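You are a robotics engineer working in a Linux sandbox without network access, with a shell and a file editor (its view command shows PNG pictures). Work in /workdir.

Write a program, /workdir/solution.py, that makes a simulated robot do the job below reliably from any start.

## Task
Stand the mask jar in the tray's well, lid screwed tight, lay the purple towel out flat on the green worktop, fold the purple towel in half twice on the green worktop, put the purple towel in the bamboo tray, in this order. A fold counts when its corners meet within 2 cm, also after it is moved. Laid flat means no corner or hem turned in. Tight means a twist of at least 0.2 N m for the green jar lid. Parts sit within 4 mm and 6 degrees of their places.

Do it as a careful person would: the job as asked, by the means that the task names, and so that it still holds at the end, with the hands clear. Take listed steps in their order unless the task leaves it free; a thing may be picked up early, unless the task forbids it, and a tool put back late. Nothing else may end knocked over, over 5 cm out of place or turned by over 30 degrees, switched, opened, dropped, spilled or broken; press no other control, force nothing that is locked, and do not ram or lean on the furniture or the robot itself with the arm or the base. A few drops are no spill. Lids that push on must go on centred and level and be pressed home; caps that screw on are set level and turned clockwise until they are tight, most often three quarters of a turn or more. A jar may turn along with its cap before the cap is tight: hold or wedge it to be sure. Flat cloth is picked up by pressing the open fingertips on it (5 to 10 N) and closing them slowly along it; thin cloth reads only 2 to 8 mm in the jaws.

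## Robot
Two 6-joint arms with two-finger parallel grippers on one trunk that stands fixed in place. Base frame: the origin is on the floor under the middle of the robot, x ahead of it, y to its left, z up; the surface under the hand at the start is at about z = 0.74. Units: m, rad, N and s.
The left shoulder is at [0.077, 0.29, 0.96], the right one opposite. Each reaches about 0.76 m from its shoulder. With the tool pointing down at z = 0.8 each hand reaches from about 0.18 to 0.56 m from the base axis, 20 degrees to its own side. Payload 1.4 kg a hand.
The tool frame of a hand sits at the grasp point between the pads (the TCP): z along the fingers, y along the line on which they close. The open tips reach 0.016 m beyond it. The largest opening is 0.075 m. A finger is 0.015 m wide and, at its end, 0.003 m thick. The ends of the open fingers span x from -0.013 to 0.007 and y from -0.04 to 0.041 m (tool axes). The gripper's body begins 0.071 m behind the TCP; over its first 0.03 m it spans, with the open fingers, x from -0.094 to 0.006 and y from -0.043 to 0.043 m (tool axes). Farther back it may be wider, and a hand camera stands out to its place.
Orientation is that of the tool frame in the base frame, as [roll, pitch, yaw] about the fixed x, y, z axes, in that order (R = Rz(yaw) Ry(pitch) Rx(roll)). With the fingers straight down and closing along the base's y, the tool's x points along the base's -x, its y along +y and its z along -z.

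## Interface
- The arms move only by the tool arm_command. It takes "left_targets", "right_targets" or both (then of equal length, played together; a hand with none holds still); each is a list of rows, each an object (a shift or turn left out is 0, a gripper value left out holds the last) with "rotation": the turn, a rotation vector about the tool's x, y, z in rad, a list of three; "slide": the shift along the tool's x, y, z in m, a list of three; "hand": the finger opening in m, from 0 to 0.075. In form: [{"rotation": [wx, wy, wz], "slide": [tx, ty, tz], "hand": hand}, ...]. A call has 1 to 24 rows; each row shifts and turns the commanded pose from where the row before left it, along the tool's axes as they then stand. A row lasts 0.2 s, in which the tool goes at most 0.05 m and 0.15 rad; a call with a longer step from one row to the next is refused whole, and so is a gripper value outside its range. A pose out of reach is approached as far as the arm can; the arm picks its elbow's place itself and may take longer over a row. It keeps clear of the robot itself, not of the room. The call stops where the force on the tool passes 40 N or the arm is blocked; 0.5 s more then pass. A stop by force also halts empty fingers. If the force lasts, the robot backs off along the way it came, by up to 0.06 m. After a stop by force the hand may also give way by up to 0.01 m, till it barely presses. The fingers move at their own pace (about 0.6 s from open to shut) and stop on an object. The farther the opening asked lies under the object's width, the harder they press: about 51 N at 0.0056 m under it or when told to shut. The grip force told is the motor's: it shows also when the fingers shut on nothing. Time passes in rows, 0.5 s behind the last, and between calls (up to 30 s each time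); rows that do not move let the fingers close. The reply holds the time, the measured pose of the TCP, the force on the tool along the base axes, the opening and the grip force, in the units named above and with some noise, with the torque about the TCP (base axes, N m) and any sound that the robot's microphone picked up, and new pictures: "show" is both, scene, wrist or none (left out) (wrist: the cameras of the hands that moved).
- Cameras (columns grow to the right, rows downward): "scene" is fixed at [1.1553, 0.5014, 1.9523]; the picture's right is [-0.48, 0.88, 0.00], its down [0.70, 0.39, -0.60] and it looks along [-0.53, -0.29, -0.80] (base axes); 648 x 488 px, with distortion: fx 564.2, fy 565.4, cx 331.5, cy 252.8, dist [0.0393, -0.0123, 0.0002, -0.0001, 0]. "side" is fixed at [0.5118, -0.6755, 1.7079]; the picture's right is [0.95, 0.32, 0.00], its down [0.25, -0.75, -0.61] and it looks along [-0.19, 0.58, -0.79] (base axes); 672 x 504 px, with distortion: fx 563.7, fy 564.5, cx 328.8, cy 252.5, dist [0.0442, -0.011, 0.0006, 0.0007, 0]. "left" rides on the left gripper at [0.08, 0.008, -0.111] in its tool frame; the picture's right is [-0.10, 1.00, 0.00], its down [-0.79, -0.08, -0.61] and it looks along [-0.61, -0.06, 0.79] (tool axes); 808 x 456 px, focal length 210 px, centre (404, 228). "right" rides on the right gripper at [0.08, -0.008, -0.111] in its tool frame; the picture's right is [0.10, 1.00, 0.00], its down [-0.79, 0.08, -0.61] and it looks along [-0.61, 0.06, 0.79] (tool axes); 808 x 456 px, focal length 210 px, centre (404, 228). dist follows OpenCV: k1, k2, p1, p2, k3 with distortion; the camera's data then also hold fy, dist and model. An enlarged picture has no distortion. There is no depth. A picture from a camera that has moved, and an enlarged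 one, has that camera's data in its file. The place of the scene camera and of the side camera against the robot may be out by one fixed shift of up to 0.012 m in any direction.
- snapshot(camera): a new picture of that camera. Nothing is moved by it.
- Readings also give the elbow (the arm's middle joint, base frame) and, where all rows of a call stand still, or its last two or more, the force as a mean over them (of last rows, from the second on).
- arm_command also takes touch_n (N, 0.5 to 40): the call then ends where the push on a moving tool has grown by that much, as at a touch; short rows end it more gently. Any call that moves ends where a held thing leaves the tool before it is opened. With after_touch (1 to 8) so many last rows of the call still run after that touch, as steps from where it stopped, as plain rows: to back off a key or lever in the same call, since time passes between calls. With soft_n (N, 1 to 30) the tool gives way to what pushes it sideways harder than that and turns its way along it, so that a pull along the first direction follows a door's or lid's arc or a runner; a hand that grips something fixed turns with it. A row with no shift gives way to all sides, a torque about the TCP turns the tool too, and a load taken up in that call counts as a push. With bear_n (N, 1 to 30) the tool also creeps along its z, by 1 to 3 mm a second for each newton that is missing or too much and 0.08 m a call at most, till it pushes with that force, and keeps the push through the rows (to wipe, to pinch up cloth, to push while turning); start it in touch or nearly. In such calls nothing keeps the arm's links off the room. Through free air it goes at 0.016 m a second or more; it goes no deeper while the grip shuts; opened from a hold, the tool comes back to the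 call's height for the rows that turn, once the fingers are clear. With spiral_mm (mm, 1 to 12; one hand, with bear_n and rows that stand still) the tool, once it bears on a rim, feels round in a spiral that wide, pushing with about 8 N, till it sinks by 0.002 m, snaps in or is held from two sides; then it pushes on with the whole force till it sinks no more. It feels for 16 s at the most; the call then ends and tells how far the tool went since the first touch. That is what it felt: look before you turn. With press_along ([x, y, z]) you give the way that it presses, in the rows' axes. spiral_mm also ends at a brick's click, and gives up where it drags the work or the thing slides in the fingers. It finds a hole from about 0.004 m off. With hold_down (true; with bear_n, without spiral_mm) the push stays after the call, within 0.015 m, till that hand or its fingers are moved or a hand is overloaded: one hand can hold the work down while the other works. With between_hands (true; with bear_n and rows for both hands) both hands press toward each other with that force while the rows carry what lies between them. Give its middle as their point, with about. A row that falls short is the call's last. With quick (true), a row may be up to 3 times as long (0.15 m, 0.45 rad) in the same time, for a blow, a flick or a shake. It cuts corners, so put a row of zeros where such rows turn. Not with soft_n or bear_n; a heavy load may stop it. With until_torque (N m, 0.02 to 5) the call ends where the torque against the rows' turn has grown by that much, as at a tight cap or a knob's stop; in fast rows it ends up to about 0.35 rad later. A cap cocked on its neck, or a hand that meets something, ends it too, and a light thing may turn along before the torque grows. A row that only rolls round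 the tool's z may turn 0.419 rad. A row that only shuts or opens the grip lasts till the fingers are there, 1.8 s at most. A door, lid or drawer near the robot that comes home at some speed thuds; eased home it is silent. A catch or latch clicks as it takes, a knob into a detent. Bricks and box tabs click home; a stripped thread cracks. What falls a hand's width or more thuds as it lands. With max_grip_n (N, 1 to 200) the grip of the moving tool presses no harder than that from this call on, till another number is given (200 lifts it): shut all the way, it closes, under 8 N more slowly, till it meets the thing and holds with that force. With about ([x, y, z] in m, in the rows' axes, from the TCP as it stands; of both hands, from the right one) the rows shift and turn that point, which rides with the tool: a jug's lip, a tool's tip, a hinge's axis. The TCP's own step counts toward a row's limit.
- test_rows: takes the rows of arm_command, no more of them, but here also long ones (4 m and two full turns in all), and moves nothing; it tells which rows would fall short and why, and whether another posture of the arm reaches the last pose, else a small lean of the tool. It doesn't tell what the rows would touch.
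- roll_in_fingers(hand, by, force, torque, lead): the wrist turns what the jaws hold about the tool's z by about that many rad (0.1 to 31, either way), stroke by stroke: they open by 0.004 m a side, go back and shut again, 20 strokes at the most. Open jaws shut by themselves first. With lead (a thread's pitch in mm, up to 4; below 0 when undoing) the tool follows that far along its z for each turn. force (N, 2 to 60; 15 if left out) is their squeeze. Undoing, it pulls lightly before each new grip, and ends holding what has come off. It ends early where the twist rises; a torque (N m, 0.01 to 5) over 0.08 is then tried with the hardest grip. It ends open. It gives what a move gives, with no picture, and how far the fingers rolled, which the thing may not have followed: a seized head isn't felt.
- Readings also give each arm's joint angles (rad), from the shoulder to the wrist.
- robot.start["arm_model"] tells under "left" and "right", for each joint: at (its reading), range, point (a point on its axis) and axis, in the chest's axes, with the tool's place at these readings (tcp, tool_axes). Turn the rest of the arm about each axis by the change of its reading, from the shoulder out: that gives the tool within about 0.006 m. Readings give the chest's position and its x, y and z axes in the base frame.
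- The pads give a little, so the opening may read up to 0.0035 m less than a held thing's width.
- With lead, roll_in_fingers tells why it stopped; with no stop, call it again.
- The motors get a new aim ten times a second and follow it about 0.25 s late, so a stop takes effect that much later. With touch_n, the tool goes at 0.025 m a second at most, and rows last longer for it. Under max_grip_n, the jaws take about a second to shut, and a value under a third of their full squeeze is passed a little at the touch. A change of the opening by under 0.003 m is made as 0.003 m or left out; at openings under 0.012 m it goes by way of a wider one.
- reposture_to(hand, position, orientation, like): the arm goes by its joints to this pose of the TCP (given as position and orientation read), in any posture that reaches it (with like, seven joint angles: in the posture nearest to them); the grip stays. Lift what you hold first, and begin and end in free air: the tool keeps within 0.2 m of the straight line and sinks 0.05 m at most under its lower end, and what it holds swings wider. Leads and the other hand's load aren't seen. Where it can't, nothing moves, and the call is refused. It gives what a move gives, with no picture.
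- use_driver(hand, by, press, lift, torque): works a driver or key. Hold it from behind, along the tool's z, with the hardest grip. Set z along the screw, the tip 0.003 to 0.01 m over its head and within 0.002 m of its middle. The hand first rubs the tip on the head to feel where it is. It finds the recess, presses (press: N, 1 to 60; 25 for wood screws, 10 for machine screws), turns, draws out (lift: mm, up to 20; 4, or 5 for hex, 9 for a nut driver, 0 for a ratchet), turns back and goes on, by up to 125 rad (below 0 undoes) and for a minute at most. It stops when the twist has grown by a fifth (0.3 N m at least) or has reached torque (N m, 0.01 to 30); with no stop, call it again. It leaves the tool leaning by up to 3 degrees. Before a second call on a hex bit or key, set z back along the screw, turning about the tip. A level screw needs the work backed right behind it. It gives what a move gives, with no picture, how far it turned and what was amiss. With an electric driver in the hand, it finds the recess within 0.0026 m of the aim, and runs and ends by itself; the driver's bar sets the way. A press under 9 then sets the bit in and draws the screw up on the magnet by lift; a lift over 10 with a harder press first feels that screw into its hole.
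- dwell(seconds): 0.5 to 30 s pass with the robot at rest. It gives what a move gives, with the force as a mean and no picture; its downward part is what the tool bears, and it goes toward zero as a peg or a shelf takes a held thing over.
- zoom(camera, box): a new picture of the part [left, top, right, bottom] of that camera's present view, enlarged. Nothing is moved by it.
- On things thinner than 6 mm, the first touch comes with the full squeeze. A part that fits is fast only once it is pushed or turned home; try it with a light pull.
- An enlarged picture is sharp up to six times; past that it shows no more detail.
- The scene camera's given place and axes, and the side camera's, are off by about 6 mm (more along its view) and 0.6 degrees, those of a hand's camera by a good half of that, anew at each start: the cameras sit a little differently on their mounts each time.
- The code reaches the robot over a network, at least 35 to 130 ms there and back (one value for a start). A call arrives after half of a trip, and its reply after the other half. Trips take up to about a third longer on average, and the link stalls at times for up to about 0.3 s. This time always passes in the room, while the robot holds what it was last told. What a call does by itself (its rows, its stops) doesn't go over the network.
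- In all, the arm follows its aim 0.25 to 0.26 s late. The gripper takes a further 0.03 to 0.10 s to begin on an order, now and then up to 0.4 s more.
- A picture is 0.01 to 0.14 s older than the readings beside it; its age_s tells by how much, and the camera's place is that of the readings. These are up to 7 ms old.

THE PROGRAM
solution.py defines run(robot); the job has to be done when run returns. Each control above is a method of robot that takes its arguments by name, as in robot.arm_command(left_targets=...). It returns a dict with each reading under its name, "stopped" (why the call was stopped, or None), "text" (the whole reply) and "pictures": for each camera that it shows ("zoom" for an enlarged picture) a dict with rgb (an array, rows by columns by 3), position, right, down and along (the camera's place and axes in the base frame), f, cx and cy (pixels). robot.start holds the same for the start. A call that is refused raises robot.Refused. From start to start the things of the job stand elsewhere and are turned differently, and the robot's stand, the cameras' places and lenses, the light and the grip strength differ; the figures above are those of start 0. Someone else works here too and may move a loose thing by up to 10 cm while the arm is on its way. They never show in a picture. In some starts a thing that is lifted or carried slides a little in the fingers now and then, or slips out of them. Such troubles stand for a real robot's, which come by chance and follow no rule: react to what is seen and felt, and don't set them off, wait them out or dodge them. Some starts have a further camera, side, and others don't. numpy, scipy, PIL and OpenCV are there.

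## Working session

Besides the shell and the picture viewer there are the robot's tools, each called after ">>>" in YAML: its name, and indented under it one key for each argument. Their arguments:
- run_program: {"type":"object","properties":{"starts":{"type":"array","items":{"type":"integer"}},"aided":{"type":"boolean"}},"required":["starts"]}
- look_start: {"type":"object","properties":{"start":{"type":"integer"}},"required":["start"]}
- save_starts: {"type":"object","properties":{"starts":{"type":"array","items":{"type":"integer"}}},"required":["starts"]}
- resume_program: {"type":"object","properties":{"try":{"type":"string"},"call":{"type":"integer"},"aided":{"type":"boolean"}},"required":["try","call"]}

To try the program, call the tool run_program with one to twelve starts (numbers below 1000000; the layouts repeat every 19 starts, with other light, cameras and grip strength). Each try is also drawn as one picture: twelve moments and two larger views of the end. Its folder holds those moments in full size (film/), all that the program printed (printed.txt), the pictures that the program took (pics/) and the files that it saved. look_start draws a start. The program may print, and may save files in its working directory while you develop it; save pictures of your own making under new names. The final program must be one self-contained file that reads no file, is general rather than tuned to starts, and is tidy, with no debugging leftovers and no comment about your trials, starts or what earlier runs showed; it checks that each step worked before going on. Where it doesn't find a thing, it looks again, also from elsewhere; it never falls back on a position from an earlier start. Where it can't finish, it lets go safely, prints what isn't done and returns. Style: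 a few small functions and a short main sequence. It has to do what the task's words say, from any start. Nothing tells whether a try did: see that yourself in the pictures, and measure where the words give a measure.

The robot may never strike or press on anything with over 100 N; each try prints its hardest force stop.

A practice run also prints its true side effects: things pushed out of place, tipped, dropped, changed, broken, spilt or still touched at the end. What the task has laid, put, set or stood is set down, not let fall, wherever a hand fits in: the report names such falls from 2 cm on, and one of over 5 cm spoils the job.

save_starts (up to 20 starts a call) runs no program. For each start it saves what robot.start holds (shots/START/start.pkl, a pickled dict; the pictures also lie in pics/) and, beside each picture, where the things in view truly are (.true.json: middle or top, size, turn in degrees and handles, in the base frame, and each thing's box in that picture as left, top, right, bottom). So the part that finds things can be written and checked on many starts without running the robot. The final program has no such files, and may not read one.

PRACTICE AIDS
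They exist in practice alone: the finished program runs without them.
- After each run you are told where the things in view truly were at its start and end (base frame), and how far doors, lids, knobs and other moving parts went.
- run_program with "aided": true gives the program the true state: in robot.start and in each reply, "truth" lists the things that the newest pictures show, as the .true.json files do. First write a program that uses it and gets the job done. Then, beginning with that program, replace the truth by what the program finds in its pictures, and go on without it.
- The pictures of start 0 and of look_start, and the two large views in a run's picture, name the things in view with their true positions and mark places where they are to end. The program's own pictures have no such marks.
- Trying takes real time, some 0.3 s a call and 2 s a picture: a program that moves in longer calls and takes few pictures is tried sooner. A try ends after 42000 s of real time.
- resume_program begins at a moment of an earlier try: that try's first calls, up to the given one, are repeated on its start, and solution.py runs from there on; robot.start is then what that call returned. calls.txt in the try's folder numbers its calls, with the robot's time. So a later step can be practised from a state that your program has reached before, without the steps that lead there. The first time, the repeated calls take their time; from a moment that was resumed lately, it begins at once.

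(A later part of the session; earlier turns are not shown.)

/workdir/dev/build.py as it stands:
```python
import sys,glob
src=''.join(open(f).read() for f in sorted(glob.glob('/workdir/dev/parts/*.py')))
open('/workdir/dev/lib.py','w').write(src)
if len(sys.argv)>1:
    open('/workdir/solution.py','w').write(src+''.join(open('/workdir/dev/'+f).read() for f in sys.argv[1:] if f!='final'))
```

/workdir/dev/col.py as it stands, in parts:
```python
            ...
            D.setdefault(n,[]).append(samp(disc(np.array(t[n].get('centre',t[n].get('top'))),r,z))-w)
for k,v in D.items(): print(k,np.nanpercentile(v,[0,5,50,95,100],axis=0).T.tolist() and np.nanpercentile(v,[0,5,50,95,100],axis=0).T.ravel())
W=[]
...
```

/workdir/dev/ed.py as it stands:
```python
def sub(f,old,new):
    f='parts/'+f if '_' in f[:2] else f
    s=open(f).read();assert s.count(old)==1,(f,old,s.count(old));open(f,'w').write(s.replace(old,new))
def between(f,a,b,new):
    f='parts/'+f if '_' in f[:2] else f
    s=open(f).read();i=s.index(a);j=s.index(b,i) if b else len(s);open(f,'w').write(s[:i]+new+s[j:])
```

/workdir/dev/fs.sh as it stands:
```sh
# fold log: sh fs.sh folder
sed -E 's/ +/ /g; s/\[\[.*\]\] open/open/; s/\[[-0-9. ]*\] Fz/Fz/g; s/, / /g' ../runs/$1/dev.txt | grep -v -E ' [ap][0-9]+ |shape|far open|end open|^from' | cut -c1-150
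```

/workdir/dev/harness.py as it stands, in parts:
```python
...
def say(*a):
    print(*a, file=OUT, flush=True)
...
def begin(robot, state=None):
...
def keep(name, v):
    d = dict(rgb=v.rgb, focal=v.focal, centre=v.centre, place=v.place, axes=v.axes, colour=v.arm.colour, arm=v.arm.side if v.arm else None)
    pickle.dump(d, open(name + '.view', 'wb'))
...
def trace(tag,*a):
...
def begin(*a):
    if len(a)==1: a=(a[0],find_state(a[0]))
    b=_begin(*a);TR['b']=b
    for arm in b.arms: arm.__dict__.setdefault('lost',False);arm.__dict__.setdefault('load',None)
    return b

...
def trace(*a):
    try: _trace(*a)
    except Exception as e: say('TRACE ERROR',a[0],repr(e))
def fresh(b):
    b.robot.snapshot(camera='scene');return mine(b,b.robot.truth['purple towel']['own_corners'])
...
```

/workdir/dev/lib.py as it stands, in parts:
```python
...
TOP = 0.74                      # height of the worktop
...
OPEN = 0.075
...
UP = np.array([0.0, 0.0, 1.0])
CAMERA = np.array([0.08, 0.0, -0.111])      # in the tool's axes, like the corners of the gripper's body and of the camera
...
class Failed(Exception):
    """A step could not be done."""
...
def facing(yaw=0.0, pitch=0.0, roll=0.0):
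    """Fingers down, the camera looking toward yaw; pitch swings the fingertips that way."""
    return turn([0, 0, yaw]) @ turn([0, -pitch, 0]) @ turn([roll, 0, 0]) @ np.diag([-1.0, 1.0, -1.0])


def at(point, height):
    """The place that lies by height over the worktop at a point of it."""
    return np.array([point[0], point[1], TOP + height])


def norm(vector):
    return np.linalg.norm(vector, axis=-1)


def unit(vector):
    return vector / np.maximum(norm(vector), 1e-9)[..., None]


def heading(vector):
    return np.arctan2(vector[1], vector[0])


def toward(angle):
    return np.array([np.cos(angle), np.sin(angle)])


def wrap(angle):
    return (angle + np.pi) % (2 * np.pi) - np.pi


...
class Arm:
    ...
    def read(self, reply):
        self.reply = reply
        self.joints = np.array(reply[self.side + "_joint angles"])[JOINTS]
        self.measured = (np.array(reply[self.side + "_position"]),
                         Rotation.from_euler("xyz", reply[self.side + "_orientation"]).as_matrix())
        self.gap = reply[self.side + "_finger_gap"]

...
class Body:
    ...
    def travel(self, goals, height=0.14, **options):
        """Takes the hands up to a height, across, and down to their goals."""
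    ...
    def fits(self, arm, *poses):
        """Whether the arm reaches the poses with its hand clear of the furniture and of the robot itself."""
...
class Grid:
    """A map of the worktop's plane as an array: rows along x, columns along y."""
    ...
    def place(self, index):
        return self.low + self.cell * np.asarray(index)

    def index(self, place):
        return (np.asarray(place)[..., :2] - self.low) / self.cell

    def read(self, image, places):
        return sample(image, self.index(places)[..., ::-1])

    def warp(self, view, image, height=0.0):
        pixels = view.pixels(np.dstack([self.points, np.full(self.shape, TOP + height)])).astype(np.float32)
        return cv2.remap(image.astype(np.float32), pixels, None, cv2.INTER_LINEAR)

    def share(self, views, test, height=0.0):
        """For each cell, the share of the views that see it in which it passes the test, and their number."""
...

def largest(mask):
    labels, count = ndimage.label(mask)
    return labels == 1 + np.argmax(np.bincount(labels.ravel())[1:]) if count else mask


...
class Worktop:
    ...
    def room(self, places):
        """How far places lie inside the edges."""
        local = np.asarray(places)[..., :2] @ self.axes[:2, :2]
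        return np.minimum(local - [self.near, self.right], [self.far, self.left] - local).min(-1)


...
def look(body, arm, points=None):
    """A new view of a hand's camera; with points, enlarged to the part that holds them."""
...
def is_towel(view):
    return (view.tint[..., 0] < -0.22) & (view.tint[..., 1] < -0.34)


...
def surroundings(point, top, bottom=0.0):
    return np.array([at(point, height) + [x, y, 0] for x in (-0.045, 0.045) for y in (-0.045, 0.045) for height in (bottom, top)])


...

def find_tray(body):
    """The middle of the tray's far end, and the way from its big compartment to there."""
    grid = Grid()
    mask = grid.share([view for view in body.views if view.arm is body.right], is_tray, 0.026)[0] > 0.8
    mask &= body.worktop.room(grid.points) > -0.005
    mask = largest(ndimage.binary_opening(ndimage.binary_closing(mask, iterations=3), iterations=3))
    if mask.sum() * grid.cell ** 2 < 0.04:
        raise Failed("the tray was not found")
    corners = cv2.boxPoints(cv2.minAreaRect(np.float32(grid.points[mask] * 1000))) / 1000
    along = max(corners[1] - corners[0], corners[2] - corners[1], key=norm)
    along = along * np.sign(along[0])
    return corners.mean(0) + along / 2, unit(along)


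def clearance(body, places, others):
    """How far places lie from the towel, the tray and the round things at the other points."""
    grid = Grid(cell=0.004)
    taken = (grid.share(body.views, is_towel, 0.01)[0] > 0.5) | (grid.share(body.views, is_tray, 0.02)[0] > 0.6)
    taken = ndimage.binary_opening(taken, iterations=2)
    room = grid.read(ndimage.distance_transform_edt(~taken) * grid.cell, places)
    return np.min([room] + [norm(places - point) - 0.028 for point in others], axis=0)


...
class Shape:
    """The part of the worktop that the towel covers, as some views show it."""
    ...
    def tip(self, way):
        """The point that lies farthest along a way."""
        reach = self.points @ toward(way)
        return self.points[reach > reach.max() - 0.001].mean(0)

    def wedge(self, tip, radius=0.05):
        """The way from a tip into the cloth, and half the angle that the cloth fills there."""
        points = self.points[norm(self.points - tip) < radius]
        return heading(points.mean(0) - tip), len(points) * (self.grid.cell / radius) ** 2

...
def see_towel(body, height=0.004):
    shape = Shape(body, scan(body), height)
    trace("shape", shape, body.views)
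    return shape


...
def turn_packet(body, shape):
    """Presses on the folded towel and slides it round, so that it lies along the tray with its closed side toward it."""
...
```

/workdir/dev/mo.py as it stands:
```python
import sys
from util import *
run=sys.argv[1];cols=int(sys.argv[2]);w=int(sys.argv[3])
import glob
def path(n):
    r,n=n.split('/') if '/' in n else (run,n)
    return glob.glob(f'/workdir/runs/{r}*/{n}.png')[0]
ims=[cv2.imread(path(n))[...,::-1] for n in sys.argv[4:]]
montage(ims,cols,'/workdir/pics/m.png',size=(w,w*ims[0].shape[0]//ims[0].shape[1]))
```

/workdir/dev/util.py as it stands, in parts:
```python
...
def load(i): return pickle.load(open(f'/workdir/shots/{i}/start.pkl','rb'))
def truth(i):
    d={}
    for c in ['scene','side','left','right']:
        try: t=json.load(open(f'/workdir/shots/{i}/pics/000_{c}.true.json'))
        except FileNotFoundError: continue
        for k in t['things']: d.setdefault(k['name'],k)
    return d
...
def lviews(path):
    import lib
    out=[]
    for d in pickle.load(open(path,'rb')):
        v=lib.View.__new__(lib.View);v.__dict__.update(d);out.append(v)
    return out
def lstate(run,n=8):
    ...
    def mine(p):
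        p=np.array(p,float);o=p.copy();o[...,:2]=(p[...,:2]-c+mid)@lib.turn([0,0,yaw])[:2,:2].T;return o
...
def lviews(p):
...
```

```bash
cd /workdir/dev; cat > v26.py <<'E'
import pickle,numpy as np
from util import *
from lib import *
from multiprocessing import Pool
D={k:d for k,d in sorted(pickle.load(open('ds.pkl','rb')).items()) if d and d['share']<.9}
def one(k):
    run,n=k;b=lstate(run,n);vs=lviews(f'/workdir/runs/{run}/views_{n}.pkl');s=Shape(b,vs);c=D[k]['c'];T=[];out=[]
    if sorted(norm(c[:,:2]-np.roll(c[:,:2],1,0)))[2]<.04: return []
    for w in np.arange(0,6.28,.15):
        t=s.tip(w)
        if all(norm(t-u)>.03 for u in T): T.append(t)
    for t in T:
        h=[s.wedge(t,r)[1] for r in(.015,.03,.05,.09)];i=[s.wedge(t,r)[0] for r in (.03,.09)]
        if h[2]>1.25: continue
        g=Grid(t-.06,t+.06,.001);sh,seen=g.share(vs,is_towel,0.);m=norm(g.points-t)<.06
        fuzz=(4*sh*(1-sh))[m].sum()/120
        out.append((run,n,s.share,*t,norm(c[:,:2]-t).min(),*h,abs(wrap(i[0]-i[1])),fuzz))
    return out
with Pool(2) as p: R=sum(p.map(one,list(D)),[])
pickle.dump(R,open('tips.pkl','wb'));X=np.array([r[2:] for r in R])
for name,m in(('heap',X[:,0]<.4),('laid',X[:,0]>=.4)):
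  for t in(1,0):
    Y=X[m&((X[:,3]<.02)==t)];print(name,t,len(Y),np.percentile(Y[:,4:],[10,30,50,70,90],axis=0).T.round(2).tolist())
E
time python3 v26.py
```

```text
heap 1 94 [[0.94, 1.15, 1.22, 1.34, 1.48], [0.73, 0.97, 1.04, 1.12, 1.22], [0.6, 0.91, 1.0, 1.06, 1.13], [0.56, 0.85, 0.92, 1.0, 1.13], [0.08, 0.16, 0.22, 0.28, 0.41], [8.27, 10.37, 13.67, 17.24, 33.54]]
heap 0 86 [[0.9, 1.21, 1.36, 1.48, 1.6], [0.81, 1.01, 1.15, 1.26, 1.4], [0.71, 0.96, 1.05, 1.12, 1.2], [0.63, 0.81, 0.9, 0.98, 1.17], [0.05, 0.12, 0.19, 0.27, 0.46], [14.35, 19.58, 22.52, 29.51, 51.06]]
laid 1 206 [[1.1, 1.27, 1.36, 1.48, 1.58], [0.95, 1.05, 1.12, 1.22, 1.34], [0.83, 0.94, 1.01, 1.07, 1.15], [0.65, 0.87, 0.9, 0.95, 1.0], [0.04, 0.15, 0.21, 0.26, 0.33], [6.19, 7.59, 9.6, 12.49, 16.21]]
laid 0 172 [[1.14, 1.31, 1.41, 1.48, 1.58], [1.02, 1.15, 1.22, 1.28, 1.45], [0.93, 1.02, 1.1, 1.15, 1.21], [0.74, 0.89, 0.95, 1.04, 1.15], [0.06, 0.14, 0.22, 0.32, 0.52], [8.93, 12.6, 15.18, 17.33, 20.31]]/workdir/dev/lib.py:1154: RuntimeWarning: Mean of empty slice.
  return heading(points.mean(0) - tip), len(points) * (self.grid.cell / radius) ** 2
numpy/_core/_methods.py:136: RuntimeWarning: invalid value encountered in divide
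  ret = um.true_divide(
/workdir/dev/lib.py:1154: RuntimeWarning: Mean of empty slice.
  return heading(points.mean(0) - tip), len(points) * (self.grid.cell / radius) ** 2
numpy/_core/_methods.py:136: RuntimeWarning: invalid value encountered in divide
  ret = um.true_divide(

real	0m45.930s
user	1m18.222s
sys	0m12.021s
```

```bash
cd /workdir/dev; python3 - <<'E'
s=open('v26.py').read()
a=s.index("        g=Grid(t-.06");b=s.index("    return out")
s=s[:a]+'''        F=[]
        for r in(.04,.07):
            g=Grid(t-r,t+r,.0015);m=norm(g.points-t)<r;X=[];Y=[]
            for v in vs:
                if g.warp(v,v.clear)[m].mean()<.97: continue
                sl=(t-v.place[:2])/(v.place[2]-TOP)
                X.append((np.maximum(s.grid.read(s.mask,g.points),s.grid.read(s.mask,g.points-.01*sl)))[m].sum());Y.append(g.warp(v,is_towel(v)&v.clear)[m].sum())
            F+=[10*np.polyfit(X,Y,1)[0] if len(X)>2 else np.nan]
        sh,seen=g.share(vs,is_towel,0.);fuzz=(4*sh*(1-sh))[m].sum()*2.25/140
        out.append((run,n,s.share,*t,norm(c[:,:2]-t).min(),h[2],*F,fuzz,len(X)))
'''+s[b:]
s=s.replace("np.percentile","np.nanpercentile")+'''
  A,B=X[m&(X[:,3]<.02)],X[m&(X[:,3]>=.02)];print('auc',(A[:,None,4:]<B[None,:,4:]).mean((0,1)).round(2))
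'''
open('v26.py','w').write(s)
E
python3 v26.py 2>&1 | grep -v "Warn\|return\|ret ="
```

```text
heap 1 94 [[0.6, 0.91, 1.0, 1.06, 1.13], [-2.28, 6.81, 10.04, 15.26, 31.72], [4.47, 11.62, 17.08, 25.29, 33.51], [8.67, 11.25, 14.97, 19.09, 36.16], [2.0, 3.0, 3.0, 4.0, 4.0]]
heap 0 86 [[0.71, 0.96, 1.05, 1.12, 1.2], [8.68, 15.23, 17.66, 20.83, 29.42], [12.33, 18.83, 21.9, 27.01, 42.71], [15.97, 20.79, 23.72, 32.05, 55.91], [2.0, 3.0, 3.0, 4.0, 4.0]]
auc [0.61 0.46 0.38 0.77 0.41]
laid 1 206 [[0.83, 0.94, 1.01, 1.07, 1.15], [2.94, 4.78, 6.48, 9.45, 12.66], [2.38, 4.55, 6.35, 9.27, 13.52], [6.25, 7.6, 9.44, 12.66, 15.98], [2.0, 3.0, 3.0, 4.0, 5.0]]
laid 0 172 [[0.93, 1.02, 1.1, 1.15, 1.21], [4.8, 11.08, 14.85, 17.88, 22.94], [5.31, 10.22, 14.93, 17.55, 25.13], [8.71, 11.98, 14.62, 16.54, 20.3], [2.0, 2.0, 3.0, 4.0, 5.0]]
auc [0.69 0.62 0.42 0.76 0.34]
```

```bash
cd /workdir/dev; cat > sq.py <<'E'
# compact spreading history: python3 sq.py run
import glob,re,sys
for f in sorted(sum((glob.glob(f'/workdir/runs/{r}*/dev.txt') for r in sys.argv[1:]),[])):
    o=[];pin=0;z=None
    for l in open(f):
        w=l.split()
        if l.startswith('FLAT'): o.append('FLAT');break
        if len(w)<2: continue
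        if w[1]=='shape' and pin!=1: o.append(('L' if pin==2 else '')+f'{float(w[2])*100:.0f}');pin=0;z=re.findall(r'-?\d+ -?\d+ (-?\d+)\]',l)
        elif w[1]=='pinch': pin+=1
        elif w[1]=='swept': o.append('sw('+','.join(z)+')')
        elif w[1]=='slid': o.append('sl')
        elif 'FAILED' in l: o.append('F');pin=0
    if o: print(f.split('/')[3].replace('_start','/'),*o)
E
python3 sq.py 061 062 063 066 067 090
```

```text
061/29 97
062/31 F
063/46 24 L80 sw(3,3,5,9) 95 L101 FLAT
066/57 25 L96 FLAT
066/58 26 L31 L86 sw(9,4,3,13) 96 sw(9,5,3,3) 96 sw(9,5,3,3) sw(9,5,3,3) F
066/59 26 L78 sw(10,4,16,12) 94 sw(8,4,3,3) 96 sw(9,4,3,3) 95 sw(9,3,3,3) sw(9,3,3,3) sw(9,3,3,3) F
066/60 26 L41 64 F 64 L78 F F F F
066/61 F F 27 L38 F 70 F 71 F 70 F 70 F 71 F F
066/62 F F
066/63 26 L94 sw(3,4,3,3) 89 L72 F 72 L81 F 81 L74 sw(13,3,3,11) F
066/64 25 L38 sw(7,3,17,28) 91 L91 L102 FLAT
066/66 24 L75 sw(8,3,4,12) 91 sw(8,3,3,11) 96 L92 L92 L89 L91 F
066/67 F F F F F F F F F
066/68 25 L84 sw(10,4,8,13) 95 L97 sw(12,6,3,3) 93 L97 sw(6,5,3,3) 89 L81 F F
066/69 F F
067/66 92 L102 L99 L101 L102 L101
090/70 25 L102 FLAT
090/71 26 L84 sw(10,5,3,13) 95 L102 FLAT
090/72 26 sl 35 F 48 L46 F 46 L49 L61 sw(21,3,3,3) 93 sl 97 sl 94 sw(3,-10,3,3) 89 L101 FLAT
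090/73 26 sl 37 L101 FLAT
090/74 F 25 sl 34 L53 L56 L58 L56 L58 F 56 L58 L54 L53 L48 F
090/75 26 L64 sw(3,3,3,14) 77 sw(3,3,3,5) 78 L101 FLAT
090/77 F F F F F F F
090/78 26 L80 sw(11,4,3,12) 81 F 84 sw(10,4,4,12) 72 L88 sw(3,9,8,4) 70 F 70 sw(3,14,8,4) F F F F F
090/79 F F F F F F F F
090/80 27 sl 43 sl 43 L51 L49 L49 L52 L62 sw(17,7,3,3) 64 F 64 sl 63 sw(24,6,3,3) 61 F
090/81 23 L89 sw(9,4,3,14) 96 L103 FLAT
090/82 F F F F F F F F
```

```bash
cd /workdir/dev; cat exp64.py | head -12; cat q.py; cat > exp66.py <<'E'
def side(b,c,name,yaw,pitch,dist,h=.03):
    L=b.left;F=facing(yaw,pitch);cam=at(c[:2]-dist*toward(yaw),0);p=cam-F@CAMERA;p[2]=TOP+h
    ok=b.fits(L,(p,F));say(name,ok,(p+F@CAMERA-TOP*UP)*1e3)
    if not ok: return
    b.travel({L:(p,F)},.1,hand=OPEN,rest=2)
    v=look(b,L,surroundings(c,.04));keep(name,v);cv2.imwrite(name+'.png',v.rgb[::-1,::-1,::-1])
def run(robot):
    b=begin(robot)
    try:
        s=see_towel(b,.015);c=fresh(b).mean(0);trace('stack','A')
        side(b,c,'a1',-1.57,.8,.2);side(b,c,'a2',-2.0,.8,.2);side(b,c,'a3',-1.57,.5,.17)
        turn_packet(b,see_towel(b,.015));s=see_towel(b,.015);c=fresh(b).mean(0)
        side(b,c,'b1',-1.57,.8,.2);side(b,c,'b2',-1.3,.8,.2);side(b,c,'b3',-1.57,.5,.17)
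    except Exception:
        import traceback;say(traceback.format_exc())
E
python3 build.py harness.py exp66.py
```

```text
Q=dict(dx=-.035,D=.021,way=((0.16,0.06),(0.12,0.075),(0.06, 0.08), (0.02, 0.075), (-0.032, 0.035)),roll=0,pic=False)
def st(b,tag,pic=True):
    c=fresh(b)[[2,3,0,1]];I=lambda a:np.round(a*1e3).astype(int).tolist()
    say(b.robot.n,tag,I(c[0,:2]),'x',I(c[:,0]-c[0,0]),'y',I(c[:,1]-c[0,1]),'z',I(c[:,2]-TOP),'tcp',I(b.right.pose[0]-TOP*UP),'gap',round(b.right.gap*1e3,1),spread(c))
    if pic and Q['pic']:
        p=b.right.pose[0];n=TR['k']=TR.get('k',0)+1
        v=look(b,b.right,[at(p+[x,y,0],h) for x in(-.1,.03) for y in(-.05,.11) for h in(0,p[2]-TOP)]);cv2.imwrite(f'w{n}.png',v.rgb[::-1,::-1,::-1])
        zshot(b,f'p{n}',(p[0]-.1,p[1]-.04,0),(p[0]+.1,p[1]+.1,p[2]-TOP))
def run(robot):
    t=time.time();b=body=begin(robot)
    try:
        shape=see_towel(b,.015)
import re,sys,os
f=sys.argv[1];s=open(f).read()
s=re.sub(r"Q=dict\(.*","Q=dict(%s)"%sys.argv[2],s,count=1);open(f,'w').write(s);os.system('python3 build.py harness.py '+f)
```

>>> resume_program:
  try: "087_start57"
  call: 211
  aided: true

```text
start 57: the program ran to its end; ended at 386 s after 30 calls; force stops 0; side effects: none; picture: runs/091_start57/film.png
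truly, at the start (base frame, m): mask jar middle [0.412, 0.37, 0.764], turned 0.0 degrees; green jar lid middle [0.506, 0.371, 0.747], turned 146.0 degrees; purple towel middle [0.357, 0.093, 0.764], its own corners [[0.27, 0.072, 0.743], [0.391, -0.031, 0.743], [0.471, 0.134, 0.743], [0.257, 0.111, 0.765]], 26% lying open; green worktop top [0.435, -0.012, 0.74], turned -90.0 degrees; tray top [0.301, -0.348, 0.745], turned -90.0 degrees; bamboo tray middle [0.337, -0.348, 0.753], turned -90.0 degrees; tester wipe middle [0.404, 0.517, 0.804], its own corners [[0.373, 0.55, 0.803], [0.375, 0.49, 0.803], [0.435, 0.484, 0.803], [0.433, 0.544, 0.803]], 100% lying open; compact lid middle [0.305, 0.57, 0.814], turned to -0.0 degrees (shut 0.0, open 115.0); blush compact middle [0.305, 0.57, 0.805], turned -90.0 degrees
truly, at the end (base frame, m): mask jar middle [0.469, -0.348, 0.769], turned -125.0 degrees; green jar lid middle [0.469, -0.348, 0.791], turned 179.0 degrees; purple towel middle [0.304, -0.102, 0.752], its own corners [[0.201, -0.031, 0.754], [0.209, -0.035, 0.76], [0.208, -0.031, 0.744], [0.201, -0.036, 0.748]], 27% lying open; green worktop top [0.435, -0.012, 0.74], turned -90.0 degrees; tray top [0.3, -0.348, 0.745], turned -90.0 degrees; compact lid middle [0.305, 0.57, 0.814], turned to -0.0 degrees (shut 0.0, open 115.0); blush compact middle [0.305, 0.57, 0.805], turned -90.0 degrees; tester wipe middle [0.404, 0.517, 0.804], its own corners [[0.373, 0.55, 0.803], [0.375, 0.49, 0.803], [0.435, 0.484, 0.803], [0.433, 0.544, 0.803]], 100% lying open; bamboo tray middle [0.337, -0.348, 0.753], turned -90.0 degrees; stray mascara middle [0.395, 0.63, 0.86], turned 0.0 degrees; pink scent flask middle [0.275, -0.633, 0.774], turned -85.0 degrees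; tester brush middle [0.338, 0.687, 0.808], turned 86.0 degrees; atomiser pump middle [0.425, -0.653, 0.782], turned -90.0 degrees; purple scent flask middle [0.291, -0.703, 0.774], turned -87.0 degrees; glass cloth middle [0.538, 0.588, 0.803], its own corners [[0.459, 0.66, 0.804], [0.467, 0.512, 0.803], [0.614, 0.517, 0.803], [0.606, 0.665, 0.803]], 100% lying open; tester brush middle [0.338, 0.727, 0.808], turned 86.0 degrees
truly, parts that move: compact lid turns from 0 (shut) to 115 (open) degrees: -0 at the start, -0 to -0 on the way, -0 at the end
```

```bash
cd /workdir/dev; sh fs.sh 091_start57; grep "^[ab][0-9]" ../runs/091_start57/dev.txt >/dev/null; python3 mo.py 091 3 440 $(cd ../runs/091_start57; ls [ab][0-9].png | sed 's/.png//')
```

```text
216 A at [478 18] along [-3 4 4 -4] across [-2 3 -3 2] z [4 8 14 20] spread 9
a1 True [478.2 218.3 49.9]
a2 True [561.6 200.1 49.9]
a3 True [478.2 188.3 89.1]
234 TURNED at [212 -33] along [-3 4 4 -4] across [-2 3 -2 2] z [4 8 14 20] spread 9
b1 False [211.7 167.3 49.9]
b2 False [158.3 160. 49.9]
b3 False [211.7 137.3 89.1]
```

View /workdir/pics/m.png

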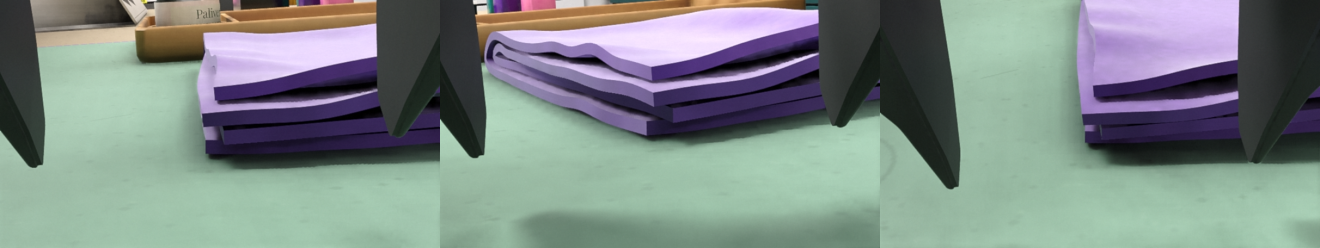

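```bash
cd /workdir/dev; python3 - <<'E'
from ed import *
between('c_things.py','def find_tray(','def clearance(','''class Tray:
    """Where the last look round showed the tray: along runs from its big compartment to its well, left across that."""

    def __init__(self, body):
        grid, views = Grid(), [view for view in body.views if view.arm is body.right]
        wood, cloth = (grid.share(views, test, 0.026)[0] for test in (is_tray, is_towel))
        mask = (wood + cloth > 0.8) & (body.worktop.room(grid.points) > -0.005)
        mask = largest(ndimage.binary_opening(ndimage.binary_closing(mask, iterations=3), iterations=3), wood > 0.8) & (wood > 0.8)
        corners = box_round(grid.points[ndimage.binary_opening(mask)])
        across, along = sorted((corners[1] - corners[0], corners[2] - corners[1]), key=norm)
        trace("tray", norm(along), norm(across))
        if abs(norm(along) - 0.344) > 0.04 or abs(norm(across) - 0.19) > 0.025:
            raise Failed("the tray was not found")
        self.along = unit(along) * np.sign(along[0])
        self.angle, self.left = heading(self.along), toward(heading(self.along) + np.pi / 2)
        end = corners.mean(0) + self.along * norm(along) / 2
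        self.well, self.middle, self.hollow = (end - by * self.along for by in (0.04, 0.172, 0.208))

    def outside(self, places):
        """How far places lie outside the tray."""
        return (abs((places - self.middle) @ np.c_[self.along, self.left]) - [0.172, 0.095]).max(-1)


''')
sub('b_vision.py','''def largest(mask):
    labels, count = ndimage.label(mask)
    return labels == 1 + np.argmax(np.bincount(labels.ravel())[1:]) if count else mask
''','''def largest(mask, counted=True):
    """The connected part of a mask that has most of the counted cells."""
    labels, count = ndimage.label(mask)
    return labels == 1 + np.argmax(np.bincount(labels[mask & counted], minlength=2)[1:]) if count else mask


def box_round(points):
    """The corners of the smallest rectangle that holds the points."""
    return cv2.boxPoints(cv2.minAreaRect(np.float32(points * 1000))) / 1000 if len(points) else np.zeros((4, 2))
''')
E
python3 build.py; cat > v27.py <<'E'
import pickle,numpy as np,glob,re,lib
from util import *
from lib import *
from multiprocessing import Pool
exec(open('parts_090/c_things.py').read().split('def find_tray')[1].split('def clearance')[0].join(['def find_tray','']))
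D={k:d for k,d in sorted(pickle.load(open('ds.pkl','rb')).items()) if d and k[0][:3] in('090','066')}
def one(k):
    run,n=k;b=lstate(run,n);b.views=lviews(f'/workdir/runs/{run}/views_{n}.pkl')
    for v in b.views: c=v.arm.colour;v.arm=getattr(b,v.arm.side);v.arm.colour=c
    S=[];lib.trace=lambda *a:S.extend(a[1:])
    try: t=Tray(b);w=t.well
    except Failed: w=np.zeros(2)
    try: e,a=find_tray(b);o=e-.04*a
    except Failed: o=np.zeros(2)
    T=b.truth['bamboo tray'];true=b.mine(T['centre'])[:2]+[.132,0]
    c=D[k]['c'][:,:2];s=''
    if sorted(norm(c-np.roll(c,1,0)))[1]<.04:
        sh=Shape(b,b.views,.008 if D[k]['share']>.4 else .015);q=box_round(sh.outline);s=(round(sh.share,3),np.round(np.sort(norm(np.diff(q[:3],axis=0)))*1e3).tolist())
    return run[1:3]+run[-2:],n,np.round((w-true)*1e3),np.round((o-true)*1e3),np.round(np.array(S)*1e3),s
with Pool(2) as p: R=p.map(one,list(D))
print(np.percentile([r[4] for r in R],[0,5,50,95,100],axis=0).T,np.percentile([r[2] for r in R],[0,5,50,95,100],axis=0).T)
for r in R:
    if norm(r[2]-r[3])>3 or r[5]: print(*r)
E
python3 v27.py
```

```text
[[344. 346. 352. 361. 363.]
 [190. 190. 192. 194. 196.]] [[-6. -4. -1.  2.  4.]
 [-7. -6. -1.  2.  3.]]
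6657 174 [-0.  1.] [-0.  1.] [354. 190.] (0.511, [142.0, 443.0])
6657 194 [-0.  1.] [-0.  1.] [356. 190.] (0.277, [147.0, 231.0])
6657 203 [-0.  1.] [-0.  1.] [356. 190.] (0.281, [158.0, 226.0])
6657 213 [-2.  1.] [-474.  348.] [344. 190.] (0.234, [138.0, 229.0])
6664 252 [-1. -1.] [-1. -1.] [348. 190.] (0.521, [145.0, 451.0])
6664 272 [-3. -1.] [-3. -1.] [346. 190.] (0.271, [144.0, 234.0])
6664 281 [-1. -1.] [-1. -1.] [348. 190.] (0.27, [152.0, 230.0])
6664 291 [-2.  0.] [-571.  346.] [348. 190.] (0.247, [153.0, 228.0])
9070 208 [1. 0.] [1. 0.] [360. 190.] (0.523, [147.0, 444.0])
9070 234 [ 1. -1.] [ 1. -1.] [358. 192.] (0.277, [148.0, 232.0])
9070 243 [ 1. -1.] [ 1. -1.] [360. 192.] (0.279, [158.0, 228.0])
9070 253 [1. 1.] [-463.  349.] [344. 192.] (0.252, [144.0, 227.0])
9071 239 [-4. -1.] [-4. -1.] [348. 194.] (0.523, [146.0, 449.0])
9071 265 [-4. -1.] [-4. -1.] [348. 194.] (0.275, [154.0, 236.0])
9071 274 [-4. -1.] [-4. -1.] [348. 194.] (0.278, [157.0, 226.0])
9071 284 [-4. -1.] [-586.  352.] [348. 194.] (0.26, [151.0, 230.0])
9072 366 [-1. -6.] [-1. -6.] [348. 195.] (0.526, [144.0, 448.0])
9072 392 [-1. -6.] [-1. -6.] [348. 194.] (0.271, [145.0, 235.0])
9072 401 [ 1. -5.] [ 1. -5.] [350. 194.] (0.272, [150.0, 231.0])
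9072 411 [-0. -6.] [-556.  308.] [349. 194.] (0.283, [160.0, 234.0])
9073 195 [ 1. -2.] [ 1. -2.] [352. 196.] (0.518, [144.0, 443.0])
9075 263 [-1. -2.] [-1. -2.] [360. 194.] (0.518, [143.0, 449.0])
9075 289 [-1. -2.] [-1. -2.] [360. 194.] (0.272, [146.0, 232.0])
9075 298 [-1. -2.] [-1. -2.] [358. 194.] (0.281, [156.0, 228.0])
9075 308 [-1. -2.] [-469.  297.] [346. 194.] (0.263, [160.0, 214.0])
9081 214 [-2. -1.] [-2. -1.] [354. 192.] (0.53, [147.0, 449.0])
9081 240 [-2. -1.] [-2. -1.] [354. 192.] (0.276, [147.0, 232.0])
9081 249 [-0. -1.] [-0. -1.] [356. 192.] (0.282, [156.0, 230.0])
9081 259 [-2.  0.] [-480.  349.] [344. 190.] (0.266, [150.0, 229.0])
```

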